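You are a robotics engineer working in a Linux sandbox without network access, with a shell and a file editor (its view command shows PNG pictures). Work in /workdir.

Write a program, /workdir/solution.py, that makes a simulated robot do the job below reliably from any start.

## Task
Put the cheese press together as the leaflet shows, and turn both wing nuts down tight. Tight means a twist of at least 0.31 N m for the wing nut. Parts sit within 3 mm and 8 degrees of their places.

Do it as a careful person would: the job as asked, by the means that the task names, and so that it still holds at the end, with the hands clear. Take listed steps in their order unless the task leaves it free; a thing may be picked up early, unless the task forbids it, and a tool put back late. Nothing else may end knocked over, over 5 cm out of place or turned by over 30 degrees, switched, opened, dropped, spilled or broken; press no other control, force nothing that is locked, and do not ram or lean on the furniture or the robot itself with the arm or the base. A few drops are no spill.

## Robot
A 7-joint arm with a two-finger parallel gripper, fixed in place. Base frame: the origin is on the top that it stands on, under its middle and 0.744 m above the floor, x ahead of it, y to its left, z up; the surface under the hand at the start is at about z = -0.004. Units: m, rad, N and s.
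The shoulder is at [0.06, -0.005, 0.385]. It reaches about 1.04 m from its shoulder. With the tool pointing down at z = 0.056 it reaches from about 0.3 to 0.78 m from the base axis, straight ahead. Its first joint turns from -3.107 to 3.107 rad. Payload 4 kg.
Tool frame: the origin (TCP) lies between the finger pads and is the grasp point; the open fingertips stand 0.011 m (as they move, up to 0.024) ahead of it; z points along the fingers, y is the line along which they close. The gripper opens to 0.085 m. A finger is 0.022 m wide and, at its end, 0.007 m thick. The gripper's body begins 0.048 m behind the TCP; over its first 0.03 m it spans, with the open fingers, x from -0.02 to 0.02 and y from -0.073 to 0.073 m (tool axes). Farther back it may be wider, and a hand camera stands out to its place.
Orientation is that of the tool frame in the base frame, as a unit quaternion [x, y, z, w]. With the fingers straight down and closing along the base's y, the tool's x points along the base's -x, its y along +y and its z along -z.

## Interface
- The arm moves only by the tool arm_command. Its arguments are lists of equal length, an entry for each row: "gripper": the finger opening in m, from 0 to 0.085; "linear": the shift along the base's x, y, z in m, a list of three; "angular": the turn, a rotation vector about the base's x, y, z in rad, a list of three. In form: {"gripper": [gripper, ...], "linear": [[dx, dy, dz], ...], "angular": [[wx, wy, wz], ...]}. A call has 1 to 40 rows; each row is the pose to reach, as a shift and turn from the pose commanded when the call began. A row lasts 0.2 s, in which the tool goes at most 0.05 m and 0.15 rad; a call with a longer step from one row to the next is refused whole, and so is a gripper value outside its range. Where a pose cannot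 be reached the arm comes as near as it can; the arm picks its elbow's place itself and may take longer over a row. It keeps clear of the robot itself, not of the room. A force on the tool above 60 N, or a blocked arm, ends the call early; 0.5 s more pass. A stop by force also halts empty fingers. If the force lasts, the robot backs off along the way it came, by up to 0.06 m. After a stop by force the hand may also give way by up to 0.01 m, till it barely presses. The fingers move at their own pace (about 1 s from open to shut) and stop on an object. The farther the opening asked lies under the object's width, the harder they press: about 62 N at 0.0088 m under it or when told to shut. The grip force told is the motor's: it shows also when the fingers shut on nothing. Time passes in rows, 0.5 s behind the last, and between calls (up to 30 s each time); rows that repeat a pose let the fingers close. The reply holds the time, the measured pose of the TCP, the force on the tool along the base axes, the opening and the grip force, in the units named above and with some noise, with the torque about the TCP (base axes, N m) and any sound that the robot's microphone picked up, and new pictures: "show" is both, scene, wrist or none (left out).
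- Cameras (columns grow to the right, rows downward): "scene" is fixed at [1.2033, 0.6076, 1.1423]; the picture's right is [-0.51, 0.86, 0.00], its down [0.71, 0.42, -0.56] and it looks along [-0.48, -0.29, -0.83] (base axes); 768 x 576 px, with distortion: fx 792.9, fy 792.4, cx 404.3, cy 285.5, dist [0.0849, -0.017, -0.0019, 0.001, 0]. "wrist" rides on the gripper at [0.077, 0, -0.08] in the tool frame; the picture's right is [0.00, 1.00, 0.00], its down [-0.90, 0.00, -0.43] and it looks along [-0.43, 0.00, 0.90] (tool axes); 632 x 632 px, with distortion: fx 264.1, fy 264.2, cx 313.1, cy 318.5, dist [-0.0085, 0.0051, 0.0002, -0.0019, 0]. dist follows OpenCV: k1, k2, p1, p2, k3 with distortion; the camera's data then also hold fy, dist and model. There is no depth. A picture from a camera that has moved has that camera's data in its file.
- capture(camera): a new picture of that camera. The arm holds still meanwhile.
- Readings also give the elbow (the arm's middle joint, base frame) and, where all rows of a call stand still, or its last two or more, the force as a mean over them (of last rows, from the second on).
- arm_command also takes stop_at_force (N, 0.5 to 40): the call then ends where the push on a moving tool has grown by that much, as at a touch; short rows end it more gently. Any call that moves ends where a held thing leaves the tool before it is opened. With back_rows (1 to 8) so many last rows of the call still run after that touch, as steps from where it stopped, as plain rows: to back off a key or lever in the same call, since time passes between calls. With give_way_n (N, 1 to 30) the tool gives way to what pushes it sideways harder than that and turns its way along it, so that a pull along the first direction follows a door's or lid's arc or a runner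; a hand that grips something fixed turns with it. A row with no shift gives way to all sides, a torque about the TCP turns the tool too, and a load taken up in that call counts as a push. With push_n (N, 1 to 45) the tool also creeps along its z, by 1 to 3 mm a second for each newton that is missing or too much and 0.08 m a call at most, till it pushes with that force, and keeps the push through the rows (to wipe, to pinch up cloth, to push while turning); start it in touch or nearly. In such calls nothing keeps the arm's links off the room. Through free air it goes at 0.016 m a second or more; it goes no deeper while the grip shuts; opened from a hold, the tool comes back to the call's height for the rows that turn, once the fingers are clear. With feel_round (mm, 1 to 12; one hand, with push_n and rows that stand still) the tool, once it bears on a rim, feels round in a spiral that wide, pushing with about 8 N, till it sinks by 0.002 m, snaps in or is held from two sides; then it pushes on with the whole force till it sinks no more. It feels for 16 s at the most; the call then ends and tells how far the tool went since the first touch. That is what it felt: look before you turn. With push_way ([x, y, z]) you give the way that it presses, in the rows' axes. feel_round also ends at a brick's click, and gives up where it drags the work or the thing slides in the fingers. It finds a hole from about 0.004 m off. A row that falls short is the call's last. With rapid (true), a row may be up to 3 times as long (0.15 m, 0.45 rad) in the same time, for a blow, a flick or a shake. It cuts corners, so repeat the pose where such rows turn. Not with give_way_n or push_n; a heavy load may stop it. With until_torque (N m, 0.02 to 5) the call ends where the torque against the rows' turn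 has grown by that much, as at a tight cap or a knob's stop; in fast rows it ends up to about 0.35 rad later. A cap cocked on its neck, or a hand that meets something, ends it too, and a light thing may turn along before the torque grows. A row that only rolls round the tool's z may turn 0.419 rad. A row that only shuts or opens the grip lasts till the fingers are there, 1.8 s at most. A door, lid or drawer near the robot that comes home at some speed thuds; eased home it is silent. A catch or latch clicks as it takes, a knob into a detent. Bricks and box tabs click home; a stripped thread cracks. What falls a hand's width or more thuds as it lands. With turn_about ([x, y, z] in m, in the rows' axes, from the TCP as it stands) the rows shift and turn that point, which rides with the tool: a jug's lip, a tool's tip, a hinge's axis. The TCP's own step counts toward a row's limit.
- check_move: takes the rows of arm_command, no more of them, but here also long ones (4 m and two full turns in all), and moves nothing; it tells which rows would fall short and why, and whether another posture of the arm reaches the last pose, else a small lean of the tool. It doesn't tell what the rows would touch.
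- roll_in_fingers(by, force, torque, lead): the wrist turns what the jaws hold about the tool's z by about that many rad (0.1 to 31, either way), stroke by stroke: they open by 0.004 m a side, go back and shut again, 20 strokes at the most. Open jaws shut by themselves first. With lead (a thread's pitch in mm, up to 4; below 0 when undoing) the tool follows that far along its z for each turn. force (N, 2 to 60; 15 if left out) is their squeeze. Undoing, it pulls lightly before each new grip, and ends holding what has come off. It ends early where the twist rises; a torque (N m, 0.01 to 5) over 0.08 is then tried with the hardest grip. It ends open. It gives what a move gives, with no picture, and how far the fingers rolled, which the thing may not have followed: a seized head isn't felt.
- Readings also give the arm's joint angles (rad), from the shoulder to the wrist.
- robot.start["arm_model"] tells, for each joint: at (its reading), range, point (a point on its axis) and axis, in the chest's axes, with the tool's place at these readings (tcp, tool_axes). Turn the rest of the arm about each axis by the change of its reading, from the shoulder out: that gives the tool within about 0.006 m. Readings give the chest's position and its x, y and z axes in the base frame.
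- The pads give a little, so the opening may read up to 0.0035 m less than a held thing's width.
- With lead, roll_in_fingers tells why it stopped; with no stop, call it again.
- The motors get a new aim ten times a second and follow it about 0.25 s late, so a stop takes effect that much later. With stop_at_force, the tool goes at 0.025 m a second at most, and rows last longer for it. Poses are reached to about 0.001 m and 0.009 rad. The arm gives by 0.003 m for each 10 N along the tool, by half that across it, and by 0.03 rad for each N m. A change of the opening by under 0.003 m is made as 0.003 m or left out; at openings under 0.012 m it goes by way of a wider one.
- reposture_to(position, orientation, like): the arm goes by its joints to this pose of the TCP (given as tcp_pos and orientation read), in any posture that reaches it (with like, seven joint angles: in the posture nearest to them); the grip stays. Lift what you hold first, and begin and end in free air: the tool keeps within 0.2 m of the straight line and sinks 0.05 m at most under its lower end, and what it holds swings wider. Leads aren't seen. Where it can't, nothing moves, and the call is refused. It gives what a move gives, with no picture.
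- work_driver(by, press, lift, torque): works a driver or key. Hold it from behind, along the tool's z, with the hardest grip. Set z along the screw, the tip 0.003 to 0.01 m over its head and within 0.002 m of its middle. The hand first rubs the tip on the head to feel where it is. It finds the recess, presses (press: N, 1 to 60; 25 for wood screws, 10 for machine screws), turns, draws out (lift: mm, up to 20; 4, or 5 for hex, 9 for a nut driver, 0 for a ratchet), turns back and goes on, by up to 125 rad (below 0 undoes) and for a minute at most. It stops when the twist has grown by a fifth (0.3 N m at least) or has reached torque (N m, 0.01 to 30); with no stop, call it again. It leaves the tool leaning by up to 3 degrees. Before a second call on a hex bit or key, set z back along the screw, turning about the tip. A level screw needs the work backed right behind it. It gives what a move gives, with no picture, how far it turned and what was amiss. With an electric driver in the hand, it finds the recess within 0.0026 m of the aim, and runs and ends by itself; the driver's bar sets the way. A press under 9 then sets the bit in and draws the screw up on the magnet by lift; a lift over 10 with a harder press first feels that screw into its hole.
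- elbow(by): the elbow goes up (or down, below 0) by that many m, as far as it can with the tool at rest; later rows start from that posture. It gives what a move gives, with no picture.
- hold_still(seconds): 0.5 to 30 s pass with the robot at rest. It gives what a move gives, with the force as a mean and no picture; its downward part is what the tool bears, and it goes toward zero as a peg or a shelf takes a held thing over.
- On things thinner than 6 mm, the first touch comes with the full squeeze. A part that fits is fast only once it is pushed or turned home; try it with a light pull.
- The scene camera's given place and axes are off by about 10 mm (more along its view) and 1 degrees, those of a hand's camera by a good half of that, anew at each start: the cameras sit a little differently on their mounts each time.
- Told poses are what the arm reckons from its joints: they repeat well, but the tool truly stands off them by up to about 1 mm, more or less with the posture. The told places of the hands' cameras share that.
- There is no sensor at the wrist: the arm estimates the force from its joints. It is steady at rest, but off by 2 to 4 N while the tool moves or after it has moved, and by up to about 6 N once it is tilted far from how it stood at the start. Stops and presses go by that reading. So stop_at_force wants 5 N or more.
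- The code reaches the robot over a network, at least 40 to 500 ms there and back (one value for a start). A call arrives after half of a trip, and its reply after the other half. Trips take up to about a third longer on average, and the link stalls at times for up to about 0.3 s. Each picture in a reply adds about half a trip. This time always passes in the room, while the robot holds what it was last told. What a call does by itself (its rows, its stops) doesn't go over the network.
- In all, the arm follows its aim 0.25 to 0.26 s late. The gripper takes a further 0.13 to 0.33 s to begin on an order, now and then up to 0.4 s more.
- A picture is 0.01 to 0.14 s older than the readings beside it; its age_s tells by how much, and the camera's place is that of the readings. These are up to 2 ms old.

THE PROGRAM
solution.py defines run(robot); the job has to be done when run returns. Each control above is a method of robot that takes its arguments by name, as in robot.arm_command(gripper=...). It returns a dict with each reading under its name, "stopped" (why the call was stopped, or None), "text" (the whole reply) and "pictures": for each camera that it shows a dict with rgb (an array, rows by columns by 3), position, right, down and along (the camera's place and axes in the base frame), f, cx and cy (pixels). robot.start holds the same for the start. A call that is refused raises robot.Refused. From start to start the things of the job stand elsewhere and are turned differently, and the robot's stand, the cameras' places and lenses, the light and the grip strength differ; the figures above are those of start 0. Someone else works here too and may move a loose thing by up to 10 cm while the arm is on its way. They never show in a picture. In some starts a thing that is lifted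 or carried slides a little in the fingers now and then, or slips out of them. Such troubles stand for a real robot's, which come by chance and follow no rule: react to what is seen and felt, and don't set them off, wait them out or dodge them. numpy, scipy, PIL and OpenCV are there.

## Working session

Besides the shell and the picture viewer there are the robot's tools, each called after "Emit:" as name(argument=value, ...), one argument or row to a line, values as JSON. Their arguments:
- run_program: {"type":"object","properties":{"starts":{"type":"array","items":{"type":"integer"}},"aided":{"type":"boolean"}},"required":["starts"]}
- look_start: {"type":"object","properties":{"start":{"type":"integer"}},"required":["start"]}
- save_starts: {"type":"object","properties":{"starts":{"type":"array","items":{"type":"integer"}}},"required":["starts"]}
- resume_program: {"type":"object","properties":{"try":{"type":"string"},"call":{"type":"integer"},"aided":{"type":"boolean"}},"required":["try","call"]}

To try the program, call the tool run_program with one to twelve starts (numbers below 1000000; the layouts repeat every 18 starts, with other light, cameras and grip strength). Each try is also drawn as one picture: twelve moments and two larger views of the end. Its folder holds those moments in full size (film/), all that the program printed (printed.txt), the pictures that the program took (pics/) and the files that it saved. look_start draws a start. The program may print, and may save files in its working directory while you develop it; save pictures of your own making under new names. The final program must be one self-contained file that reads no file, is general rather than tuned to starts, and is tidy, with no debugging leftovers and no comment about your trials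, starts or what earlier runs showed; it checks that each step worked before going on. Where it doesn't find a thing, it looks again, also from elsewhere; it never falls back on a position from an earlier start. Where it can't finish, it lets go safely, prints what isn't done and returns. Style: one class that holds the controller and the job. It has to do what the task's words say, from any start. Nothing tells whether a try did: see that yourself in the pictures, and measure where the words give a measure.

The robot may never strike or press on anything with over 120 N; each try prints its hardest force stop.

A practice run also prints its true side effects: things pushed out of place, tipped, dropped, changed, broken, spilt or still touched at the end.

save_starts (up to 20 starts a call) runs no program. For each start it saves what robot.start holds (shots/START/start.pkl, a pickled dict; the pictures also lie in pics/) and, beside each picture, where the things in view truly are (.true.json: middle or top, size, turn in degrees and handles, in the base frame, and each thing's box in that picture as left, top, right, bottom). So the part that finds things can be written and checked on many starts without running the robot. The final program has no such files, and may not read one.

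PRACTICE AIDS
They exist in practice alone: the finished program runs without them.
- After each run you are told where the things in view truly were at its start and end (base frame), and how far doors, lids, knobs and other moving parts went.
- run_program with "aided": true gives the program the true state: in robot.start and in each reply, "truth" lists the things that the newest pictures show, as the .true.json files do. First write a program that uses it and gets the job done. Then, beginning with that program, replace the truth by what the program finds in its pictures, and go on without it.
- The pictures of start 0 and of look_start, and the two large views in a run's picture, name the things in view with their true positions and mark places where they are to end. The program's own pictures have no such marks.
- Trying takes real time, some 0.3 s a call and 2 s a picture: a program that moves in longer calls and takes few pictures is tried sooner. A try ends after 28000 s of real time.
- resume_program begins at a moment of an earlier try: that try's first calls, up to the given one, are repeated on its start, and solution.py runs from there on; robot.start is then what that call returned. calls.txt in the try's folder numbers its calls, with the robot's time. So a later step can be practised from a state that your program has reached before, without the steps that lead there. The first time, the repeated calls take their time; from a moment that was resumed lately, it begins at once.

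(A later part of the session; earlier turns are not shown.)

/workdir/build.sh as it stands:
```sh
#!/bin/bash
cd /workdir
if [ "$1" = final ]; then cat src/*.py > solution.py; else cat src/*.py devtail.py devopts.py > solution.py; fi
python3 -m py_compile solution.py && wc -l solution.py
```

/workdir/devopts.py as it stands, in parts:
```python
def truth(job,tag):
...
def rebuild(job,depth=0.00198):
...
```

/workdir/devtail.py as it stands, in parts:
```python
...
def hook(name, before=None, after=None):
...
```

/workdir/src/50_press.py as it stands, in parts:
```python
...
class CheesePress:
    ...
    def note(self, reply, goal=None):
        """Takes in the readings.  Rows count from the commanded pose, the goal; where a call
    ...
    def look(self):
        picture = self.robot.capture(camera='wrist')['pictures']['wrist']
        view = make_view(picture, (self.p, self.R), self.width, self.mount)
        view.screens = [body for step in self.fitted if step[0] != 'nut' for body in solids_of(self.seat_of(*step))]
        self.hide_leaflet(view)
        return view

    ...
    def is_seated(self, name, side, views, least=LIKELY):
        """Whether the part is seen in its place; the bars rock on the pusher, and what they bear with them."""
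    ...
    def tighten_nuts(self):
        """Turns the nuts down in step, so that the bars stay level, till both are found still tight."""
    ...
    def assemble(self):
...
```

```bash
cd /workdir && sed -n 265,560p src/50_press.py
```

```text
        floor = self.floor_of(part)
        return abs(bottom_of(part) - floor) < 0.002 and not is_taken(part, self.bodies(floor=floor))

    def named(self, name):
        return [part for part in self.loose if part.name == name]

    def inspect(self, point, least_back=0.12):
        """Pictures of a place from close by and three sides."""
        self.opening = WIDE_OPEN
        out = bearing(point - SHOULDER)
        lean = np.interp(norm(flat(point - SHOULDER)), (0.15, 0.35, 0.62, 0.9), (-0.45, 0, 0, 0.6))
        views = []
        for roll in np.array([1.3, 0, -1.3]) * np.copysign(1, self.joints[6]):
            axes = rot(np.cross(heading(out), Z) * lean) @ pointing_down(out + roll)
            for back in np.arange(least_back, 0.4, 0.02):
                p = within_reach(point - axes[:, 2] * back, axes)
                if clearance(p, axes, hand_spheres(WIDE_OPEN), self.bodies(), self.table)[0] > 0.03:
                    break
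            self.travel(p, axes)
            views.append(self.look())
        return views

    def find(self, name, near):
        """The loose part of that name that is nearest to a place, as seen from close by.
        The longer the search, the fainter the part may look."""
        for least in (SURE, PLAIN, PLAIN - 0.03):
            for _ in range(3):
                hints = [part for part in self.named(name) if part.score or not self.doubt(part)]
                if not hints:
                    break
                hint = min(hints, key=lambda part: norm(part.p - near) + 2 * (part.score - self.credit(part)))
                centre = middle_of(hint)
                views = self.inspect(centre, 0.17 if is_bar(hint) else 0.12)
                self.update(views, centre, 0.13, least, name)
                for part in self.named(name):
                    if part.score > least and norm(flat(middle_of(part) - centre)) < 0.015:
                        return part, views
                self.decoys.append(hint)
            self.survey()
        raise RuntimeError(f'the {name} is not in sight')

    def survey(self):
        self.opening = WIDE_OPEN
        self.go_home()
        views = self.look_round(self.random.uniform(-0.2, 0.2))
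        self.check_stand(views)
        for name, _ in self.to_do()[:1]:
            self.update(views, *WORK_AREA, LIKELY, name)

    def check_stand(self, views):
        """Follows the stand, should it have been shifted, or turned along with a nut."""
        seen = fit(self.stand, views, ON_TABLE)
        for side, angle in itertools.product(self.nuts if len(self.nuts) > 1 else [], np.arange(0.025, 0.3, 0.025)):
            rod, turn = self.seat_of('nut', side).p, rot(-Z * angle)
            guess = fit(posed(self.stand, rod + turn @ (self.stand.p - rod), turn @ self.stand.R), views, ON_TABLE)
            seen = guess if guess.score > seen.score + 0.01 else seen
        if seen.score < SURE:
            guesses = candidates(make_map(views, self.stand.p, 0.15, 0.003), self.stand, np.arange(-0.8, 0.8, 0.03), 4)
            seen = likeliest([seen] + [fit(guess, views, ON_TABLE) for guess in guesses])
        if seen.score < LIKELY:
            raise RuntimeError('the stand is not in sight')
        if norm(seen.p - self.stand.p) + 0.09 * norm(rotvec(seen.R @ self.stand.R.T)) > 0.003:
            self.stand, self.stand_views = seen, []
        self.stand_views = self.stand_views[-3:] + views
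        self.stand = fit(self.stand, self.stand_views, ON_TABLE)

    # ----- planning -----

    @staticmethod
    def spheres(opening, part=None, hold=None):
        """What may hit something, in the tool's axes: the hand and the part in it."""
        spheres = hand_spheres(opening)
        spheres[spheres[:, 3] > 0.015, 3] += 0.006
        if part is None:
            return spheres
        points = (outline(part)[::2] - hold.p) @ hold.R
        return np.vstack([spheres, np.column_stack([points, np.zeros(len(points))])])

    def effort(self, p, axes, spheres, bodies, floor=None):
        """How awkward each of the tool's poses is; infinite where it is out of reach or has no room."""
        effort = np.full(len(p), np.inf)
        good = reachable(p, axes)
        if good.any():
            p, axes = p[good], axes[good]
            room = np.clip(clearance(p, axes, spheres, bodies, floor or self.table), 1e-6, 0.04)
            effort[good] = np.where(room > 0.0015, 0.008 / room + strain(p, axes), np.inf)
        return effort

    def ranked_holds(self, part):
        """The ways to take the part, with their costs; after setbacks, others get their chance."""
        floor = self.floor_of(part)
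        ways = holds(part, floor)
        if not ways:
            return []
        p, axes = map(np.array, zip(*(tool_pose(part.p, part.R, hold) for hold in ways)))
        spheres, bodies = self.spheres(ways[0].open), self.bodies(part, floor)
        costs = np.max([self.effort(p - axes[..., 2] * back, axes, spheres, bodies, floor)
                        for back in (0, 0.025, 0.05)], 0)
        costs += [hold.cost + self.random.uniform(0, max(self.setbacks - 1, 0)) for hold in ways]
        return [(costs[i], ways[i]) for i in np.argsort(costs) if np.isfinite(costs[i])]

    def best_turn(self, seat, hold):
        """The turn about the vertical in which the part is best put on its seat, and the effort."""
        turns = np.arange(0, 2 * np.pi, np.pi if is_bar(seat) else np.pi / 12)
        p, axes = tool_pose(seat.p, rot(np.outer(turns, Z)) @ seat.R, hold)
        spheres, bodies = self.spheres(hold.open), self.bodies()
        above = (ROD_TOP - KINDS[seat.name].seat) * seat.scale * MM + 0.03
        costs = np.max([self.effort(p + Z * up, axes, spheres, bodies) for up in (0.004, above)], 0)
        if seat.name == 'nut':
            costs -= 2 * roll_of(p, axes)
        return turns[np.argmin(costs)], costs.min()

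    def best_spot(self, tilt, blocked):
        """Where to set the held part down, at that tilt, so that it is easy to take again."""
        part, hold, shape = self.in_hand(), self.hold, KINDS[self.held.name]
        rest = resting(part.name, tilt, self.table, part.scale)
        again = rest if abs(tilt) > 1 else resting(part.name, 0, self.table, part.scale)
        next_hold = min(holds(again, self.table), key=lambda way: way.cost + 0.01 * abs(way.R[2, 2] + 1))
        spots = np.array([(x, y, 0) for x in np.arange(0.1, 0.8, 0.025) for y in np.arange(-0.4, 0.7, 0.025)
                          if cv2.pointPolygonTest(self.free_area, (x, y), True) > -0.02])
        bodies = self.bodies() + blocked
        turns = rot(np.outer(np.arange(0, 2 * np.pi, np.pi / 8), Z))
        spots, turns = np.repeat(spots, len(turns), 0), np.tile(turns, (len(spots), 1, 1))
        end = turns[..., 0] * shape.length * MM / 2
        lines = np.linspace(spots - end, spots + end, 7) + Z * (self.table + 0.01)
        room = np.min([distance(body, lines, filled=True) for body in bodies], (0, 1)) - shape.radius * MM
        costs = np.where(room > 0.005, 1.5 * norm(flat(spots - part.p)) + 0.022 / np.clip(room, 0.005, 0.065), np.inf)
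        for pose, way, spheres in ((rest, hold, self.spheres(hold.open, part, hold)),
                                   (again, next_hold, self.spheres(next_hold.open))):
            good = np.isfinite(costs)
            costs[good] += self.effort(*tool_pose(spots[good] + pose.p, turns[good] @ pose.R, way), spheres, bodies)
        if not np.isfinite(costs).any():
            raise RuntimeError(f'there is no free spot for the {part.name}')
        best = np.argmin(costs)
        return posed(part, spots[best] + rest.p, turns[best] @ rest.R)

    def best_drag(self, part):
        """The tool's pose, opening and shift that draw the part to where it can be taken."""
        floor, points, ways = self.floor_of(part), points_of(part), []
        bodies = self.bodies(floor=floor)
        first = bearing(part.R[:, 0] if has_heading(part) else part.p - SHOULDER)
        for side, aside in itertools.product(range(0, 16, 4 if is_bar(part) else 1), either_way(0.35)):
            back = heading(first + side * np.pi / 8)
            p, axes, opening = hooks(part, floor, back, aside)
            costs = tilt_of(-axes) + 2 * abs(aside) + 0.2 * bool(side % 4)
            for way in np.arange(0, 0.17, 0.02):
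                costs += 0.2 + self.effort(p - back * way, axes, self.spheres(opening), bodies, floor) / (1 + 100 * way)
                costs += 2 * sum(distance(body, points - back * way).min() < -0.002 for body in bodies)
                if np.isinf(costs).all():
                    break
                if way > 0.03 and self.ranked_holds(posed(part, part.p - back * (way - 0.025))):
                    best = np.argmin(costs)
                    ways.append((costs[best], p[best], axes[best], opening, -way * back))
                    break
        if not ways:
            raise RuntimeError(f'there is no way to take the {part.name}')
        return min(ways, key=lambda way: way[0])[1:]

    # ----- handling -----

    def drag(self, part):
        """Moves a part that can't be taken as it lies with the fingers' edges."""
        self.loose = [other for other in self.loose if other is not part]
        self.decoys.append(part)
        p, axes, self.opening, shift = self.best_drag(part)
        self.travel(p + Z * 0.04, axes)
        if self.feel(p, axes):
            self.move(self.p + Z * 0.001)
        self.feel(self.goal[0] + shift, axes, force=12)
        moved = posed(part, part.p + shift)
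        moved.score = SURE
        self.loose.append(moved)
        self.move(self.p - unit(shift) * 0.004)
        self.rise_to(self.p[2] + 0.06)
        return moved

    def close_on(self, hold, name):
        self.hold = hold
        self.set_fingers(hold.shut)
        if not self.is_gripping(hold):
            raise RuntimeError(f'the fingers missed the {name}')

    def pick_up(self, part, hold, views):
        self.opening = hold.open
        p, axes = tool_pose(part.p, part.R, hold)
        self.travel(p - axes[:, 2] * 0.05, axes)
        view = self.look()
        seen = refit(part, [view])
        if seen.score < LIKELY or norm(seen.p - part.p) > 0.005:
            raise RuntimeError(f'the {part.name} is no longer where it was')
        seen = refit(part, views + [view])
        p, axes = tool_pose(seen.p, seen.R, hold)
        self.settle(p - axes[:, 2] * 0.03, axes)
        if hold.above_floor is None:
            if self.feel(p, axes) and norm(self.p - p) > 0.003:
                raise RuntimeError(f'the fingers met something beside the {part.name}')
        else:
            advance = (fingertip(hold.width) - fingertip(hold.open)) * -axes[2, 2]
            self.feel(p, axes)
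            self.feel(p - Z * (advance + 0.005), axes, step=0.0015)
            if self.p[2] > p[2] + 0.003:
                raise RuntimeError(f'the fingers met something beside the {part.name}')
            p = at_height(p, self.p[2] + advance + hold.above_floor)
        self.settle(p, axes)
        self.close_on(hold, part.name)
        self.loose = [other for other in self.loose if other is not part]
        centred = seen.p + self.R[:, 1] * np.dot(self.p - p, self.R[:, 1])
        self.held, self.hold = seen, taken_at(hold, posed(seen, centred), self.p, self.R)
        self.move(within_reach(self.goal[0] + Z * 0.02, self.R), step=0.008)

    def in_hand(self):
        return posed(self.held, *part_pose(self.p, self.R, self.hold))

    def let_go(self):
        self.held = None
        self.set_fingers(self.hold.open)

    def set_down(self, tilt):
        """Sets the held part on a free spot, at that tilt.  Where it touches too soon, something may
        lie there unseen, unless it touches just as soon at another spot."""
        blocked, gap = [], 0.0
        for _ in range(4):
            spot = self.best_spot(tilt, blocked)
            p, axes = tool_pose(spot.p, spot.R, self.hold)
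            self.travel(p + Z * 0.045, axes)
            self.feel(p - Z * 0.012, axes, step=0.0025)
            last_gap, gap = gap, self.p[2] - p[2]
            if gap < 0.005 or abs(gap - last_gap) < 0.003:
                break
            blocked += solids_of(spot)
        self.let_go()
        if tilt_of(spot.R) < 1:
            spot = posed(spot, at_height(spot.p, self.table), rot(Z * bearing(spot.R[:, 0])))
        spot.score = SURE
        self.loose.append(spot)
        if is_bar(spot):
            self.move(self.p - axes[:, 2] * 0.025, step=0.005)
        self.rise_to(self.p[2] + 0.06)
        return spot

    def check_hold(self, view):
        """Follows a part that has slid down in the fingers; a pinched wall has to be taken anew."""
        part = self.in_hand()
        seen = max((fit(posed(part, part.p - Z * sag), [view], [SHIFT_Z]) for sag in np.arange(0, 0.014, 0.0015)),
                   key=lambda seen: seen.score - 8 * norm(seen.p - part.p))
        is_pinched = GRIPS[part.name].out
        if part.p[2] - seen.p[2] > (0.008 if is_pinched else 0.0042):
            self.hold = taken_at(self.hold, seen, self.p, self.R)
            if is_pinched:
                raise RuntimeError(f'the {part.name} has slid in the fingers')

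    def aim(self, name, side, turn):
        """The tool's pose for the held part on its seat, after a look at both."""
        view = self.look()
        self.check_hold(view)
        part = self.in_hand()
        hide(view, points_of(part))
        self.check_stand([view])
        seat = self.seat_of(name, side)
        return tool_pose(seat.p, rot(Z * turn) @ seat.R, self.hold)

    def find_middle(self, part, p, axes):
        """The middle of the play that the gripped part has in what guides it, found by pushing each way."""
        for shift, turn in [(X, 0), (Y, 0)] + [(0 * X, 0.02)] * is_bar(part):
            ends = []
            for sign in (1, -1):
                self.follow([(p + sign * 0.0022 * shift, rot(Z * sign * turn) @ axes)] * 2)
                ends.append((np.dot(self.p - p, shift), rotvec(self.R @ axes.T)[2] * bool(turn)))
            along, about = np.mean(ends, 0)
            p, axes = p + along * shift, rot(Z * about) @ axes
        return p, axes

    def lower(self, p, axes):
        """Lowers the held part till the tool is at p's height, feeling round where it catches."""
        spec, k, z = KINDS[self.held.name], self.stand.scale * MM, p[2]
        shifts, shift = iter(FEELING_ROUND), 0
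        for _ in FEELING_ROUND:
            self.settle(at_height(p + shift, self.p[2]), axes)
            for _ in range(2):
                self.feel(at_height(p + shift, z - 0.003), axes, step=0.0025)
                if self.p[2] - z < min(0.55 * (spec.ledge - spec.seat) * k, 0.006):
                    return
            is_guided = self.p[2] - z < (spec.entry - spec.seat) * k - 0.008
            self.move(self.p + Z * 0.003)
            if is_guided:
                p, axes = self.find_middle(self.held, at_height(p + shift, self.p[2]), axes)
            shift = 0 if is_guided else next(shifts)
        raise RuntimeError(f"the {self.held.name} doesn't go in")

    def insert(self, name, side, turn):
        spec, k = KINDS[name], self.stand.scale * MM
        seat = self.seat_of(name, side)
        p, axes = tool_pose(seat.p, rot(Z * turn) @ seat.R, self.hold)
        self.travel(p + Z * ((ROD_TOP - spec.seat) * k + 0.03), axes)
        p, axes = self.aim(name, side, turn)
        self.settle(at_height(p, self.p[2]), axes)
```

```bash
cd /workdir && cat src/47_grips.py; ls runs | tail -20; cat runs/052_start123/log.txt | cut -c1-260 | head -40
```

```text
# ---------------------------------------------------------------------------------------------
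# Ways to hold a part.  A hold is the tool's pose in the part's axes, with the fingers' openings.
# ---------------------------------------------------------------------------------------------

def grip(width, touch, tips=0.0, out=0.0, play=0.007, squeeze=0.01, access=180):
    """In mm at unit scale: the width held, the height of the touch, that of the fingertips (0: down
    to what the part lies on) and, for a pinched wall, its distance from the axis.  In m: the open
    fingers' play on each side and how far under the width they are told to shut.  In degrees:
    how far off the part's axis the fingers can get at it."""
    return Record(width=width, touch=touch, tips=tips, out=out, play=play, squeeze=squeeze, access=access)


GRIPS = {
    'pan': grip(2.3, 15, 10.5, out=59.35),
    'mould': grip(2.3, 58, 46, out=46.15, access=50),
    'follower': grip(28.4, 41, 30, access=100),
    'pusher': grip(43.6, 62, 50),
    'pressure bar': grip(32.3, 10),
    'top bar': grip(24.6, 6),
    'spring': grip(17.4, 25, 16, squeeze=0.006),
    'nut': grip(44, 17, 5, play=0.005),
    'collar': grip(22.6, 5.5),
}
WIDE_OPEN = 0.085
RIGHTING_LEAN = np.radians(40)      # how far the hand can lean to its camera's side near the table


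def tool_pose(p, axes, hold):
    """The tool's pose, or poses, for a part at p and axes that is held in this way."""
    return p + axes @ hold.p, axes @ hold.R


def part_pose(p, axes, hold):
    """The held part's position and axes for a pose of the tool."""
    part_axes = axes @ hold.R.T
    return p - part_axes @ hold.p, part_axes


def taken_at(hold, part, p, axes):
    """The same grip, with the tool at p and axes."""
    return Record(**{**vars(hold), 'p': (p - part.p) @ part.R, 'R': part.R.T @ axes})


def make_hold(part, spec, floor, touch, axes):
    """The hold in which the pads, with these tool axes, cover the point of touch as well as may be."""
    k = part.scale * MM
    width, low = spec.width * k, not (spec.tips and is_upright(part))
    spare = 0.0005 if not is_upright(part) or abs(axes[2, 1]) > 0.01 else 0.0015
    lowest = floor + spare if low else part.p[2] + spec.tips * k
    height = touch[2] - lowest - (width / 2 + 0.007) * abs(axes[2, 1])
    margin = min(0.011, 0.5 * max(height, 0.002) / max(abs(axes[2, 0]), 1e-6))
    depth = min((height - margin * abs(axes[2, 0])) / -axes[2, 2], 0.014)
    p = touch + axes[:, 2] * (depth - fingertip(width)) + axes[:, 0] * np.sign(axes[2, 0]) * (0.011 - margin)
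    hold = Record(width=width, open=min(width + 2 * spec.play, WIDE_OPEN), shut=max(width - spec.squeeze, 0.0),
                  above_floor=spare if low and depth < 0.014 else None)
    return taken_at(hold, part, p, axes)


def turning_holds(scale):
    """Two holds for a nut on its rod.  A light one on the wing tips, which slips off at the nut's stop,
    and one on the hub, in which the fingers' edges push the wings round."""
    wings, hub = GRIPS['nut'].width * scale * MM, 17.7 * scale * MM
    return [Record(width=width, open=wings + 0.01, shut=width - squeeze,
                   p=Z * (0.005 + fingertip(width)), R=pointing_down(yaw))
            for width, squeeze, yaw in ((wings, 0.005, np.pi / 2), (hub, 0.01, -0.45))]


def either_way(*values):
    return [0] + [sign * value for value in values for sign in (1, -1)]


def righting_tilt(hold):
    """The tilt that is left when a part in this hold is set down as upright as the hand allows."""
    lean = np.arctan2(hold.R[1, 2], -hold.R[2, 2])
    return np.clip(lean, -RIGHTING_LEAN, RIGHTING_LEAN) - lean


def holds(part, floor):
    """All ways to take the part.  A direct one serves to fit it or, if it lies on its side, to stand
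    it up; the others only serve to bring it to a better place."""
    spec, k = GRIPS[part.name], part.scale * MM
    bar, nut, upright = is_bar(part), part.name == 'nut', is_upright(part)
    if part.askew:
        return [Record(**{**vars(hold), 'direct': False, 'above_floor': None})
                for hold in holds(posed(part, part.p, np.eye(3)), part.p[2])]
    if bar and not upright:
        return holds_on_edge(part, floor)
    yaws = np.arange(0, 2 * np.pi, np.pi / 12)
    if has_heading(part):
        yaws = bearing(part.R[:, 0]) + np.array([0, np.pi]) + (0 if bar else np.pi / 2)
    leans = either_way(8, 16, 24, 32, 40, 48) if upright else either_way(15, 30, 50, 58, 65)
    skews = either_way(4, 9, 14) if has_heading(part) and upright else [0]
    shifts = either_way(40, 75) if bar else {spec.out, -spec.out}
    found = []
    for yaw, lean, skew, shift in itertools.product(yaws, np.radians(leans), np.radians(skews), shifts):
        down = pointing_down(yaw)
        touch = part.p + k * (part.R[:, 2] * spec.touch + down[:, 0 if bar else 1] * shift)
        hold = make_hold(part, spec, floor, touch, down @ rot(Y * lean) @ rot(X * skew))
        hold.direct = not (skew or bar and shift or nut and upright and lean)
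        hold.cost = 2 * abs(lean) + 6 * abs(skew) + 0.008 * abs(shift) * bar
        if not upright:
            left = abs(righting_tilt(hold))
            hold.direct &= left < (0.55 if part.name in ('nut', 'follower', 'collar') else 0.05)
            hold.cost = 3 * left if hold.direct else hold.cost
        hold.cost += 0 if hold.direct else 2.5
        if np.degrees(tilt_of(-hold.R)) <= spec.access:
            found.append(hold)
    return found + ([] if upright or part.name not in ('mould', 'spring', 'collar') else holds_by_the_ends(part, floor))


def holds_on_edge(bar, floor):
    """Ways to take a bar that stands on its edge, so high up that it can be leaned over onto its face."""
    shape, k, found = KINDS[bar.name], bar.scale * MM, []
    for yaw, lean, shift in itertools.product((0, np.pi), np.radians(either_way(10, 20)), either_way(40)):
        touch = middle_of(bar) + k * (Z * (shape.radius + 3) + bar.R[:, 0] * shift)
        axes = pointing_down(bearing(bar.R[:, 0]) + yaw) @ rot(Y * lean)
        found.append(make_hold(bar, grip(shape.height, 0), floor, touch, axes))
        found[-1].direct, found[-1].cost = True, 4 * abs(lean) + 0.02 * abs(shift)
    return found


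def holds_by_the_ends(part, floor):
    """Further ways to move a round part that lies on its side."""
    shape, found = KINDS[part.name], []
    touch = middle_of(part) + Z * max(shape.radius * part.scale * MM - 0.009, 0)
    for yaw, lean in itertools.product((0, np.pi), np.radians(either_way(15, 30))):
        axes = pointing_down(bearing(part.R[:, 0]) + yaw) @ rot(Y * lean)
        found.append(make_hold(part, grip(shape.height, 0, squeeze=0.006), floor, touch, axes))
        found[-1].direct, found[-1].cost = False, 4 + 2 * abs(lean)
    return found


def hooks(part, floor, back, aside):
    """Tool poses and an opening with which the fingers' edges stand just behind the part, on the side
    of back; aside is how far off its middle, as a share of its breadth."""
    points, across = points_of(part), np.cross(Z, back)
    breadth, top = np.ptp(points @ across), points[:, 2].max()
    opening = 0.0 if aside else min(0.5 * breadth, 0.06)
    lane = (points @ across).min() + (0.5 + aside) * breadth
    ahead = points[np.abs(points @ across - lane) < opening / 2 + 0.009]
    z = np.clip(top - 0.007, floor + 0.0025, top if is_bar(part) else floor + (0.003 if part.name == 'nut' else 0.01))
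    edge = back * (ahead @ back).max() + across * lane + Z * z
    poses = []
    for lean, flip in itertools.product(np.radians((0, 15, 30, 40, 48, 55)), (0, np.pi)):
        leaning = rot(-across * lean)
        axes = leaning @ pointing_down(bearing(back) + flip)
        poses.append((edge + back * ((top - z) * np.tan(lean) + 0.006) + leaning @ back * 0.011, axes))
    tips, axes = map(np.array, zip(*poses))
    return tips - axes[..., 2] * fingertip(opening), axes, opening
043_start112
043_start113
043_start114
043_start115
044_start110
045_start110
046_start116
046_start117
046_start118
046_start119
046_start120
046_start121
046_start122
046_start123
047_start110
048_start110
049_start110
050_start110
051_start123
052_start123
[32] mount [ 1.9  1.   5.9 -3.9  3.1 -6.3] table -0.0005 scale 0.972 stand [390.3  65.   15.6] yaw 1 tilt 0 sc 0.37 leaflet True scores []
[38]   seated True sc 0.59 [0.2 0.1 4.4] (err [ 0.8 -0.1 -4.7] yaw 8 tilt 0)
[44]   seated True sc 0.61 [-0.5  0.   4.9] (err [ 1.1  0.2 -4.7] yaw -166 tilt 0)
[45] >>> start sta 97.0 y-179|pus 84.3|pre 124.7 (-0.4 -0.1)|spr 151.3|spr 151.3|top 174.3 (-0.4 -0.1)|col 183.0|col 183.0|nut 204.3 y-166|nut 204.0 y8
[49]   straddle nut [302.5  62.8 203.1] yaw 13 tilt 0 sc 0.57 (err [ 0.5 -0.2 -0.9] yaw -166 tilt 0)
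[74] >>> down -1 depth 6.00 False sta 97.0 y-179|pus 84.3|pre 124.7 (-0.2 -0.1)|spr 151.3|spr 151.3|top 174.3 (0.8 -0.1)|col 183.0|col 183.0|nut 201.0 y-52|nut 204.0 y8
[79]   straddle nut [477.8  67.3 203.5] yaw 8 tilt 0 sc 0.61 (err [-0.2  0.3 -0.5] yaw 8 tilt 0)
[104] >>> down 1 depth 6.00 False sta 97.0 y-179|pus 84.3|pre 124.7 (-0.0 0.2)|spr 151.3|spr 151.3|top 174.3 (1.0 0.2)|col 183.0|col 183.0|nut 201.0 y-52|nut 200.0 y124
[105] >>> checkpoint 105
[110]   straddle nut [302.9  63.  200.6] yaw 129 tilt 0 sc 0.57 (err [ 0.9 -0.  -0.4] yaw -52 tilt 0)
[117]   stroke True depth 6.61 w 0.0428 q [ 0.05  0.23 -0.24  2.38  0.11  0.54  0.88]
[119] >>> down -1 depth 6.61 True sta 97.0 y-179|pus 84.3|pre 124.7 (-0.3 0.3)|spr 151.3|spr 151.3|top 174.3 (0.7 0.3)|col 183.0|col 183.0|nut 200.0 y161|nut 200.0 y124
[124]   straddle nut [478.4  67.2 199.9] yaw 124 tilt 0 sc 0.56 (err [ 0.4  0.2 -0.1] yaw 124 tilt 0)
[133] >>> down 1 depth 6.75 False sta 97.0 y-179|pus 84.3|pre 124.7 (-0.4 0.2)|spr 151.3|spr 151.3|top 174.3 (0.6 0.2)|col 183.0|col 183.0|nut 200.0 y161|nut 199.0 y-56
[136]   straddle nut [478.9  67.5 199.9] yaw 123 tilt 0 sc 0.52 (err [0.9 0.5 0.9] yaw -56 tilt 0)
[143]   stroke True depth 7.34 w 0.0428 q [-0.04  0.54 -0.28  1.85  0.2   0.78  0.89]
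[145] >>> down 1 depth 7.34 True sta 97.0 y-179|pus 84.3|pre 124.7 (-0.4 0.2)|spr 151.3|spr 151.3|top 174.3 (0.6 0.2)|col 183.0|col 183.0|nut 200.0 y161|nut 199.0 y162
[148]   straddle nut [478.1  67.3 198.8] yaw 161 tilt 0 sc 0.52 (err [ 0.1  0.3 -0.2] yaw 162 tilt 0)
[150]   stroke False depth 7.53 w 0.0173 q [ 0.5   0.54  0.49  1.87 -0.34  0.82 -1.42]
[152] >>> hub 1 depth 7.53 False sta 97.0 y-179|pus 84.3|pre 124.7 (-0.4 0.2)|spr 151.3|spr 151.3|top 174.3 (0.6 0.2)|col 183.0|col 183.0|nut 200.0 y161|nut 198.7 y116
[155]   straddle nut [478.1  65.7 200. ] yaw 115 tilt 0 sc 0.58 (err [ 0.1 -1.3  1. ] yaw 116 tilt 0)
[157]   stroke False depth 7.72 w 0.0168 q [ 0.04  0.52 -0.17  1.86  0.11  0.78  0.51]
[159] >>> hub 1 depth 7.72 False sta 97.0 y-179|pus 84.3|pre 124.7 (-0.4 0.2)|spr 151.3|spr 151.3|top 174.3 (0.6 0.2)|col 183.0|col 183.0|nut 200.0 y161|nut 198.0 y71
[162]   straddle nut [479.5  67.9 200. ] yaw 70 tilt 0 sc 0.54 (err [1.5 0.9 2. ] yaw 71 tilt 0)
[164]   stroke False depth 7.91 w 0.0168 q [ 0.19  0.51  0.05  1.86 -0.04  0.77 -0.14]
[166] >>> hub 1 depth 7.91 False sta 97.0 y-179|pus 84.3|pre 124.7 (-0.4 0.2)|spr 151.7|spr 151.3|top 174.0 (0.6 0.2)|col 183.7|col 183.0|nut 200.0 y161|nut 198.0 y25
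[169]   straddle nut [479.   66.7 199. ] yaw 24 tilt 0 sc 0.54 (err [ 1.  -0.3  1. ] yaw 25 tilt 0)
[171]   stroke False depth 8.10 w 0.0168 q [ 0.35  0.51  0.27  1.87 -0.19  0.78 -0.81]
[173] >>> hub 1 depth 8.10 False sta 97.0 y-179|pus 84.3|pre 125.0 (-0.4 0.2)|spr 151.7|spr 150.7|top 174.3 (0.6 0.2)|col 184.0|col 183.0|nut 200.0 y161|nut 198.0 y-21
[179]   straddle nut [303.2  64.  201. ] yaw 162 tilt 0 sc 0.55 (err [1.2 1.  1. ] yaw 161 tilt 0)
[188] >>> down -1 depth 7.36 False sta 97.0 y-179|pus 84.3|pre 125.0 (-0.7 0.2)|spr 151.7|spr 150.7|top 174.3 (0.3 0.2)|col 184.0|col 183.0|nut 199.7 y-19|nut 198.0 y-21
[191]   straddle nut [302.8  63.8 200.2] yaw 162 tilt 0 sc 0.52 (err [0.8 0.8 0.2] yaw -19 tilt 0)
[194]   stroke True depth 7.60 w 0.0428 q [ 0.29  0.22  0.04  2.39 -0.02  0.54  0.04]
[196] >>> down -1 depth 7.60 True sta 97.0 y-179|pus 84.3|pre 125.0 (-0.7 0.2)|spr 151.7|spr 150.7|top 174.3 (0.3 0.2)|col 184.0|col 183.0|nut 199.0 y-76|nut 198.0 y-21
[199]   straddle nut [303.8  63.3 200.2] yaw 105 tilt 0 sc 0.53 (err [1.8 0.3 1.2] yaw -76 tilt 0)
[226] >>> in -6:0.00 -16:0.01 -31:-0.07 -42:-0.05 -54:0.00 -67:0.07 -80:0.04 -90:0.06 -105:0.02 -117:0.05 -127:0.02 -141:0.01 -152:0.00 -161:-0.03 -177:-0.01 -188:-0.05 -203:-0.02 -210:-0.03 -222:-0.01 -233:-0.07 -245:-0.06 -258:-0.13 -269:-0.06 -286:-0.08 -29
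[227] >>> in sta 97.0 y-179|pus 84.3|pre 125.0 (-0.7 0.2)|spr 151.7|spr 150.7|top 174.3 (0.3 0.2)|col 184.0|col 183.0|nut 199.0 y-93|nut 198.0 y-21
[247] >>> out 9:-0.17 21:-0.12 35:-0.10 42:-0.10 58:-0.13 66:-0.15 83:-0.21 92:-0.21 102:-0.19 114:-0.16 130:-0.13 140:-0.11 155:-0.08 163:-0.07 178:-0.07 188:-0.01 202:-0.04 210:-0.11 225:-0.11 240:-0.15
[248] >>> out sta 97.0 y-179|pus 84.3|pre 125.0 (-0.7 0.2)|spr 151.7|spr 150.7|top 174.3 (0.3 0.2)|col 184.0|col 183.0|nut 199.0 y-79|nut 198.0 y-21
[251] end t 1730.3 real 1172
```

```bash
cd /workdir && cat devnuts.py > devopts.py && cat >> devopts.py <<'E'
SURE=0.3
RESUME=('052_start123',44)
hook('gauge',after=lambda s,r,nut:truth(s,'  truth'))
hook('tighten',after=lambda s,r,nut,d:truth(s,'  truth'))
def main(job):
    job.note(job.robot.start); job.tighten_nuts(); truth(job,'end')
E
./build.sh; sed -n 535,541p runs/052_start123/calls.txt | cut -c1-150
```

```text
2009 solution.py
535 1189.3 s capture
536 1193.8 s arm_command
537 1193.9 s capture
538 1198.4 s arm_command
539 1198.5 s capture
540 1211.0 s capture
541 1214.2 s arm_command
```

Emit:
resume_program(
  try="052_start123",
  call=539,
  aided=true,
)

```text
start 123: the program crashed; ended at 1199 s after 0 calls; force stops 0; side effects: none; picture: runs/053_start123/film.png
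truly, at the start (base frame, m): cheese press stand middle [0.39, 0.065, 0.097], turned -179.0 degrees; whey pan middle [0.591, 0.097, 0.008], turned -180.0 degrees; cheese mould middle [0.596, -0.041, 0.032], turned 2.0 degrees; follower disc middle [0.711, -0.003, 0.024], turned -179.0 degrees; pusher block middle [0.689, 0.097, 0.04], turned -179.0 degrees; pressure bar middle [0.828, 0.096, 0.007], turned -85.0 degrees; top bar middle [0.72, -0.123, 0.004], turned -3.0 degrees; coil spring middle [0.738, 0.165, 0.018], turned 43.0 degrees; thrust collar middle [0.682, 0.15, 0.003], turned -65.0 degrees; coil spring middle [0.779, -0.004, 0.018], turned -101.0 degrees; thrust collar middle [0.591, 0.097, 0.007], turned 90.0 degrees; wing nut middle [0.763, 0.088, 0.006], turned 168.0 degrees; wing nut middle [0.7, 0.057, 0.01], turned -179.0 degrees
truly, at the end (base frame, m): cheese press stand middle [0.39, 0.065, 0.097], turned -179.0 degrees; whey pan middle [0.389, 0.065, 0.037], turned 167.0 degrees; cheese mould middle [0.39, 0.065, 0.065], turned 19.0 degrees; follower disc middle [0.39, 0.065, 0.059], turned -132.0 degrees; pusher block middle [0.39, 0.065, 0.084], turned -132.0 degrees; pressure bar middle [0.39, 0.065, 0.125], turned -179.0 degrees; top bar middle [0.39, 0.065, 0.174], turned 1.0 degrees; coil spring middle [0.478, 0.067, 0.151], turned 44.0 degrees; thrust collar middle [0.302, 0.063, 0.183], turned -78.0 degrees; coil spring middle [0.302, 0.063, 0.151], turned 169.0 degrees; thrust collar middle [0.478, 0.067, 0.183], turned 92.0 degrees; wing nut middle [0.302, 0.063, 0.204], turned -166.0 degrees; wing nut middle [0.477, 0.067, 0.204], turned 8.0 degrees; cheese press leaflet middle [0.392, -0.232, 0.123], turned 174.0 degrees
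Traceback (most recent call last):
  File "solution.py", line 1938, in run
    try: main(job)
         ~~~~^^^^^
  File "solution.py", line 2009, in main
    job.note(job.robot.start); job.tighten_nuts(); truth(job,'end')
                               ~~~~~~~~~~~~~~~~^^
  File "solution.py", line 1890, in g
    r=f(self,*a,**k)
  File "solution.py", line 1710, in tighten_nuts
    self.gauge(nut)
    ~~~~~~~~~~^^^^^
  File "solution.py", line 1890, in g
    r=f(self,*a,**k)
  File "solution.py", line 1890, in g
    r=f(self,*a,**k)
  File "solution.py", line 1632, in gauge
    self.straddle(nut, hold)
    ~~~~~~~~~~~~~^^^^^^^^^^^
  File "solution.py", line 1890, in g
    r=f(self,*a,**k)
  File "solution.py", line 1586, in straddle
    from_afar = norm(flat(self.p - nut.part.p)) > 0.01
                                   ^^^^^^^^
AttributeError: 'types.SimpleNamespace' object has no attribute 'part'
```

```bash
cd /workdir && cat devnuts.py > devopts.py && cat >> devopts.py <<'E'
SURE=0.3
RESUME=('052_start123',44)
hook('gauge',after=lambda s,r,nut:truth(s,'  truth'))
hook('tighten',after=lambda s,r,nut,d:truth(s,'  truth'))
def main(job):
    job.note(job.robot.start); job.is_seated('nut',-1,[job.look()]); job.tighten_nuts(); truth(job,'end')
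E
./build.sh
```

```text
2009 solution.py
```

Emit:
resume_program(
  try="052_start123",
  call=539,
  aided=true,
)

```text
start 123: the program ran to its end; ended at 1970 s after 358 calls; force stops 0; side effects: none; picture: runs/054_start123/film.png
truly, at the start (base frame, m): cheese press stand middle [0.39, 0.065, 0.097], turned -179.0 degrees; whey pan middle [0.591, 0.097, 0.008], turned -180.0 degrees; cheese mould middle [0.596, -0.041, 0.032], turned 2.0 degrees; follower disc middle [0.711, -0.003, 0.024], turned -179.0 degrees; pusher block middle [0.689, 0.097, 0.04], turned -179.0 degrees; pressure bar middle [0.828, 0.096, 0.007], turned -85.0 degrees; top bar middle [0.72, -0.123, 0.004], turned -3.0 degrees; coil spring middle [0.738, 0.165, 0.018], turned 43.0 degrees; thrust collar middle [0.682, 0.15, 0.003], turned -65.0 degrees; coil spring middle [0.779, -0.004, 0.018], turned -101.0 degrees; thrust collar middle [0.591, 0.097, 0.007], turned 90.0 degrees; wing nut middle [0.763, 0.088, 0.006], turned 168.0 degrees; wing nut middle [0.7, 0.057, 0.01], turned -179.0 degrees
truly, at the end (base frame, m): cheese press stand middle [0.39, 0.068, 0.097], turned 180.0 degrees; whey pan middle [0.389, 0.069, 0.037], turned 165.0 degrees; cheese mould middle [0.39, 0.068, 0.064], turned 17.0 degrees; follower disc middle [0.39, 0.068, 0.059], turned -134.0 degrees; pusher block middle [0.39, 0.068, 0.084], turned -133.0 degrees; pressure bar middle [0.39, 0.069, 0.124], turned 180.0 degrees; top bar middle [0.39, 0.068, 0.173], turned -1.0 degrees; coil spring middle [0.478, 0.067, 0.15], turned 43.0 degrees; thrust collar middle [0.302, 0.069, 0.182], turned -80.0 degrees; thrust collar middle [0.478, 0.067, 0.182], turned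 89.0 degrees; wing nut middle [0.302, 0.069, 0.197], turned 162.0 degrees; wing nut middle [0.478, 0.068, 0.197], turned -176.0 degrees; cheese press leaflet middle [0.392, -0.232, 0.123], turned 174.0 degrees
  truth sta 97.0 y-179|pus 84.3|pre 124.7 (-0.0 0.6)|spr 151.3|spr 151.3|top 174.3 (-0.0 0.6)|col 183.0|col 183.0|nut 204.3 y-166|nut 204.0 y8
  truth sta 97.0 y-179|pus 84.3|pre 124.7 (0.1 0.4)|spr 151.3|spr 151.3|top 174.3 (0.1 0.4)|col 183.0|col 183.0|nut 204.3 y-166|nut 204.0 y8
  truth sta 97.0 y-178|pus 84.3|pre 124.7 (-0.9 1.4)|spr 151.3|spr 151.3|top 174.3 (0.1 1.4)|col 183.0|col 183.0|nut 200.0 y154|nut 204.0 y9
  truth sta 97.0 y-178|pus 84.3|pre 124.7 (0.3 1.2)|spr 151.3|spr 151.3|top 174.3 (0.3 1.2)|col 183.0|col 183.0|nut 200.0 y154|nut 199.0 y-19
  truth sta 97.0 y-178|pus 84.3|pre 124.7 (0.1 1.0)|spr 151.3|spr 151.3|top 174.3 (0.1 1.0)|col 183.0|col 183.0|nut 199.0 y154|nut 199.0 y-19
  truth sta 97.0 y-178|pus 84.0|pre 124.7 (0.0 0.7)|spr 151.7|spr 150.7|top 174.0 (1.0 0.6)|col 183.7|col 183.0|nut 199.0 y154|nut 198.0 y-19
  truth sta 97.0 y-178|pus 84.0|pre 124.0 (-1.1 0.6)|spr 150.3|spr 151.0|top 174.0 (-0.1 0.5)|col 182.0|col 183.0|nut 197.3 y164|nut 198.0 y-19
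  truth sta 97.0 y180|pus 84.0|pre 123.7 (-0.2 2.5)|spr 150.3|spr 150.3|top 173.3 (-0.2 2.5)|col 182.0|col 182.0|nut 197.3 y162|nut 197.3 y-176
  truth sta 97.0 y180|pus 84.0|pre 123.7 (0.1 0.9)|spr 150.3|spr 150.3|top 173.3 (0.1 -0.1)|col 182.0|col 182.0|nut 197.3 y162|nut 197.3 y-176
  truth sta 97.0 y180|pus 84.0|pre 123.7 (-0.2 0.6)|spr 150.3|spr 150.3|top 173.3 (-0.2 -0.4)|col 182.0|col 182.0|nut 197.3 y162|nut 197.3 y-176
end sta 97.0 y180|pus 84.0|pre 123.7 (-0.2 0.6)|spr 150.3|spr 150.3|top 173.3 (-0.2 -0.4)|col 182.0|col 182.0|nut 197.3 y162|nut 197.3 y-176
```

```bash
cd /workdir && cut -c1-220 runs/054_start123/log.txt
```

```text
[45]   seated True sc 0.59 [-0.4  1.5  5. ] (err [ 1.  -1.3 -4.7] yaw -166 tilt 0)
[45]   counted 1.98
[49]   straddle nut [302.2  62.8 203.4] yaw 14 tilt 0 sc 0.60 (err [ 0.2 -0.2 -0.6] yaw -166 tilt 0)
[55]   gauged -1 1.11 centre z 204.21
[56] >>>   truth sta 97.0 y-179|pus 84.3|pre 124.7 (-0.0 0.6)|spr 151.3|spr 151.3|top 174.3 (-0.0 0.6)|col 183.0|col 183.0|nut 204.3 y-166|nut 204.0 y8
[56]   counted 1.98
[61]   straddle nut [477.7  67.  202.9] yaw 8 tilt 0 sc 0.63 (err [ 0.7 -0.  -1.1] yaw 8 tilt 0)
[67]   gauged 1 1.91 centre z 203.41
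[68] >>>   truth sta 97.0 y-179|pus 84.3|pre 124.7 (0.1 0.4)|spr 151.3|spr 151.3|top 174.3 (0.1 0.4)|col 183.0|col 183.0|nut 204.3 y-166|nut 204.0 y8
[79]   middle at z 192.8 [-0.22  0.25] -3.0
[86]   straddle nut [302.4  63.1 203.7] yaw 14 tilt 0 sc 0.57 (err [ 0.4  0.1 -0.3] yaw -166 tilt 0)
[93]   stroke True depth 2.37 w 0.0428 q [ 0.29  0.2   0.05  2.39 -0.02  0.55 -0.53]
[97]   straddle nut [302.9  62.5 203.5] yaw 76 tilt 0 sc 0.58 (err [ 0.9 -0.5  0.5] yaw -108 tilt 0)
[103]   stroke False depth 2.56 w 0.0177 q [ 0.21  0.2  -0.03  2.39  0.    0.55 -0.16]
[107]   straddle nut [303.3  63.  204.5] yaw 26 tilt 0 sc 0.57 (err [1.3 0.  1.5] yaw -153 tilt 0)
[127]   nut -1 at -0.25 free
[128] >>>   truth sta 97.0 y-178|pus 84.3|pre 124.7 (-0.9 1.4)|spr 151.3|spr 151.3|top 174.3 (0.1 1.4)|col 183.0|col 183.0|nut 200.0 y154|nut 204.0 y9
[133]   straddle nut [477.5  68.3 203.2] yaw 8 tilt 0 sc 0.63 (err [ 0.5  0.3 -0.8] yaw 9 tilt 0)
[144]   stroke True depth 3.47 w 0.0428 q [-0.18  0.56 -0.5   1.85  0.36  0.81  0.95]
[148]   straddle nut [478.   69.3 202.2] yaw -2 tilt 0 sc 0.55 (err [1.  1.3 0.2] yaw -7 tilt 0)
[154]   stroke False depth 3.66 w 0.0177 q [ 0.35  0.51  0.26  1.86 -0.17  0.8  -1.28]
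[158]   straddle nut [477.5  68.1 201.8] yaw 128 tilt 0 sc 0.60 (err [ 0.5  0.1 -0.2] yaw -52 tilt 0)
[178]   nut 1 at 0.50 free
[179] >>>   truth sta 97.0 y-178|pus 84.3|pre 124.7 (0.3 1.2)|spr 151.3|spr 151.3|top 174.3 (0.3 1.2)|col 183.0|col 183.0|nut 200.0 y154|nut 199.0 y-19
[184]   straddle nut [302.8  63.6 200.6] yaw 155 tilt 0 sc 0.54 (err [0.8 0.6 0.6] yaw 154 tilt 0)
[196]   nut -1 at 1.25 free
[197] >>>   truth sta 97.0 y-178|pus 84.3|pre 124.7 (0.1 1.0)|spr 151.3|spr 151.3|top 174.3 (0.1 1.0)|col 183.0|col 183.0|nut 199.0 y154|nut 199.0 y-19
[202]   straddle nut [477.8  68.5 199.1] yaw 161 tilt 0 sc 0.59 (err [0.8 0.5 0.1] yaw -19 tilt 0)
[214]   nut 1 at 2.00 free
[215] >>>   truth sta 97.0 y-178|pus 84.0|pre 124.7 (0.0 0.7)|spr 151.7|spr 150.7|top 174.0 (1.0 0.6)|col 183.7|col 183.0|nut 199.0 y154|nut 198.0 y-19
[220]   straddle nut [302.2  63.  198. ] yaw 155 tilt 0 sc 0.54 (err [ 0.2 -0.  -1. ] yaw 154 tilt 0)
[231]   stroke True depth 8.74 w 0.0428 q [-0.01  0.24 -0.32  2.39  0.16  0.52  0.86]
[235]   straddle nut [302.4  63.  196.6] yaw 164 tilt 0 sc 0.50 (err [ 0.4  0.  -0.4] yaw 164 tilt 0)
[241]   stroke True depth 8.74 w 0.0177 q [-0.27  0.28 -0.61  2.37  0.31  0.56  1.82]
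[259]   wind True
[268]   nut -1 at 2.71 twist 0.55
[269] >>>   truth sta 97.0 y-178|pus 84.0|pre 124.0 (-1.1 0.6)|spr 150.3|spr 151.0|top 174.0 (-0.1 0.5)|col 182.0|col 183.0|nut 197.3 y164|nut 198.0 y-19
[274]   straddle nut [477.8  67.5 196.3] yaw 161 tilt 0 sc 0.58 (err [-0.2 -0.5 -1.7] yaw -19 tilt 0)
[281]   stroke True depth 8.67 w 0.0428 q [-0.13  0.56 -0.41  1.86  0.31  0.78  1.2 ]
[285]   straddle nut [477.6  67.5 196.6] yaw 6 tilt 0 sc 0.56 (err [ 0.6 -0.5 -0.4] yaw -174 tilt 0)
[291]   stroke True depth 8.68 w 0.0177 q [ 0.26  0.51  0.14  1.87 -0.09  0.77 -0.45]
[312]   wind True
[321]   nut 1 at 2.66 twist 0.50
[322] >>>   truth sta 97.0 y180|pus 84.0|pre 123.7 (-0.2 2.5)|spr 150.3|spr 150.3|top 173.3 (-0.2 2.5)|col 182.0|col 182.0|nut 197.3 y162|nut 197.3 y-176
[327]   straddle nut [303.   68.5 195.6] yaw 161 tilt 0 sc 0.52 (err [ 1.  -0.5 -1.4] yaw 162 tilt 0)
[333]   stroke True depth 8.74 w 0.0179 q [-0.12  0.26 -0.46  2.38  0.22  0.53  1.84]
[360]   wind True
[369]   nut -1 at 2.71 twist 0.58
[370] >>>   truth sta 97.0 y180|pus 84.0|pre 123.7 (0.1 0.9)|spr 150.3|spr 150.3|top 173.3 (0.1 -0.1)|col 182.0|col 182.0|nut 197.3 y162|nut 197.3 y-176
[375]   straddle nut [478.7  67.4 198.3] yaw 3 tilt 0 sc 0.60 (err [ 1.7 -0.6  1.3] yaw -176 tilt 0)
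[381]   stroke True depth 8.68 w 0.0173 q [ 0.25  0.51  0.13  1.87 -0.09  0.77 -0.46]
[390]   wind True
[399]   nut 1 at 2.66 twist 0.58
[400] >>>   truth sta 97.0 y180|pus 84.0|pre 123.7 (-0.2 0.6)|spr 150.3|spr 150.3|top 173.3 (-0.2 -0.4)|col 182.0|col 182.0|nut 197.3 y162|nut 197.3 y-176
[402] >>> end sta 97.0 y180|pus 84.0|pre 123.7 (-0.2 0.6)|spr 150.3|spr 150.3|top 173.3 (-0.2 -0.4)|col 182.0|col 182.0|nut 197.3 y162|nut 197.3 y-176
[402] end t 1970.2 real 1487
```

```bash
cd /workdir && cat devnuts.py > devopts.py && cat >> devopts.py <<'E'
SURE=0.3
hook('gauge',after=lambda s,r,nut:truth(s,'  truth'))
hook('tighten',after=lambda s,r,nut,d:truth(s,'  truth'))
def main(job):
    rebuild(job); job.assemble(); truth(job,'end')
E
./build.sh; sed -n 498,503p runs/046_start118/calls.txt; sed -n 705,709p runs/046_start123/calls.txt
```

```text
2008 solution.py
498 1279.3 s arm_command
499 1284.4 s arm_command
500 1285.6 s arm_command
501 1286.0 s capture
502 1291.7 s arm_command
503 1294.2 s arm_command
705 1613.6 s arm_command
706 1614.4 s arm_command
707 1614.5 s capture
708 1617.0 s arm_command
709 1617.8 s arm_command
```

Emit:
resume_program(
  try="046_start118",
  call=501,
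  aided=true,
)

```text
start 118: the program ran to its end; ended at 2158 s after 372 calls; force stops 0; side effects: none; picture: runs/055_start118/film.png
truly, at the start (base frame, m): cheese press stand middle [0.397, 0.02, 0.098], turned -175.0 degrees; whey pan middle [0.591, 0.083, 0.007], turned -175.0 degrees; cheese mould middle [0.602, -0.045, 0.031], turned 4.0 degrees; follower disc middle [0.722, -0.025, 0.022], turned -175.0 degrees; pusher block middle [0.7, 0.069, 0.04], turned -94.0 degrees; pressure bar middle [0.818, 0.108, 0.006], turned -83.0 degrees; top bar middle [0.748, -0.129, 0.002], turned 2.0 degrees; coil spring middle [0.529, -0.13, 0.016], turned -27.0 degrees; thrust collar middle [0.765, 0.063, 0.002], turned 66.0 degrees; coil spring middle [0.797, -0.046, 0.016], turned -109.0 degrees; thrust collar middle [0.591, 0.083, 0.005], turned 95.0 degrees; wing nut middle [0.698, -0.087, 0.009], turned 5.0 degrees; wing nut middle [0.71, 0.146, 0.004], turned 120.0 degrees; cheese press leaflet middle [0.407, -0.28, 0.126], turned -174.0 degrees
truly, at the end (base frame, m): cheese press stand middle [0.404, 0.035, 0.098], turned 171.0 degrees; whey pan middle [0.404, 0.034, 0.036], turned 162.0 degrees; cheese mould middle [0.404, 0.034, 0.064], turned -21.0 degrees; follower disc middle [0.403, 0.035, 0.058], turned 176.0 degrees; pusher block middle [0.403, 0.035, 0.084], turned -148.0 degrees; pressure bar middle [0.404, 0.035, 0.125], turned 171.0 degrees; top bar middle [0.404, 0.035, 0.176], turned -9.0 degrees; coil spring middle [0.493, 0.021, 0.152], turned -7.0 degrees; thrust collar middle [0.315, 0.05, 0.185], turned 55.0 degrees; coil spring middle [0.315, 0.05, 0.152], turned 138.0 degrees; thrust collar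 middle [0.492, 0.021, 0.185], turned 41.0 degrees; wing nut middle [0.315, 0.049, 0.201], turned 80.0 degrees; wing nut middle [0.493, 0.02, 0.201], turned 92.0 degrees; cheese press leaflet middle [0.407, -0.28, 0.126], turned -174.0 degrees
  truth sta 97.7 y-175|pus 85.0|pre 126.3 (-0.6 0.8)|spr 154.0|spr 154.0|top 177.3 (-0.6 0.8)|col 186.3|col 186.3|nut 207.7 y2|nut 206.7 y-177
  truth sta 97.7 y-175|pus 85.0|pre 126.3 (-0.6 1.0)|spr 154.0|spr 154.0|top 177.3 (-0.6 1.0)|col 186.3|col 186.3|nut 207.7 y2|nut 206.7 y-177
  truth sta 97.7 y-175|pus 85.0|pre 126.3 (-0.6 1.1)|spr 154.0|spr 154.0|top 177.3 (-0.6 1.1)|col 186.3|col 186.3|nut 203.7 y113|nut 206.7 y-177
  truth sta 97.7 y-175|pus 85.0|pre 126.3 (-0.7 1.0)|spr 154.0|spr 154.0|top 177.3 (0.3 0.9)|col 186.3|col 186.3|nut 203.7 y113|nut 202.7 y-102
  truth sta 97.7 y-175|pus 85.0|pre 126.3 (-0.7 0.5)|spr 154.0|spr 154.0|top 177.3 (0.3 0.4)|col 186.3|col 186.3|nut 202.3 y112|nut 202.7 y-102
  truth sta 97.7 y-175|pus 84.7|pre 126.0 (-0.6 0.3)|spr 154.0|spr 153.0|top 177.0 (0.3 0.3)|col 186.7|col 185.7|nut 202.3 y112|nut 201.3 y-102
  truth sta 97.7 y-175|pus 84.0|pre 125.0 (-0.8 0.4)|spr 153.0|spr 153.0|top 176.0 (-0.8 0.4)|col 185.0|col 185.7|nut 200.7 y113|nut 201.3 y-102
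  truth sta 97.7 y176|pus 84.0|pre 125.0 (4.3 13.0)|spr 153.0|spr 152.0|top 176.0 (4.3 13.0)|col 185.0|col 185.0|nut 200.7 y104|nut 200.7 y98
  truth sta 97.7 y174|pus 84.0|pre 125.0 (0.6 -2.6)|spr 152.3|spr 152.0|top 176.0 (0.6 -2.6)|col 185.0|col 185.0|nut 200.7 y83|nut 200.7 y96
  truth sta 97.7 y174|pus 84.0|pre 125.0 (0.6 -2.6)|spr 152.3|spr 152.0|top 176.0 (0.6 -2.6)|col 185.0|col 185.0|nut 200.7 y83|nut 200.7 y96
  truth sta 97.7 y171|pus 84.0|pre 125.0 (2.1 6.1)|spr 152.3|spr 152.0|top 176.0 (2.1 6.1)|col 185.0|col 185.0|nut 200.7 y80|nut 200.7 y92
The press is put together, and both wing nuts are tight.
end sta 97.7 y171|pus 84.0|pre 125.0 (2.1 6.1)|spr 152.3|spr 152.0|top 176.0 (2.1 6.1)|col 185.0|col 185.0|nut 200.7 y80|nut 200.7 y92
```

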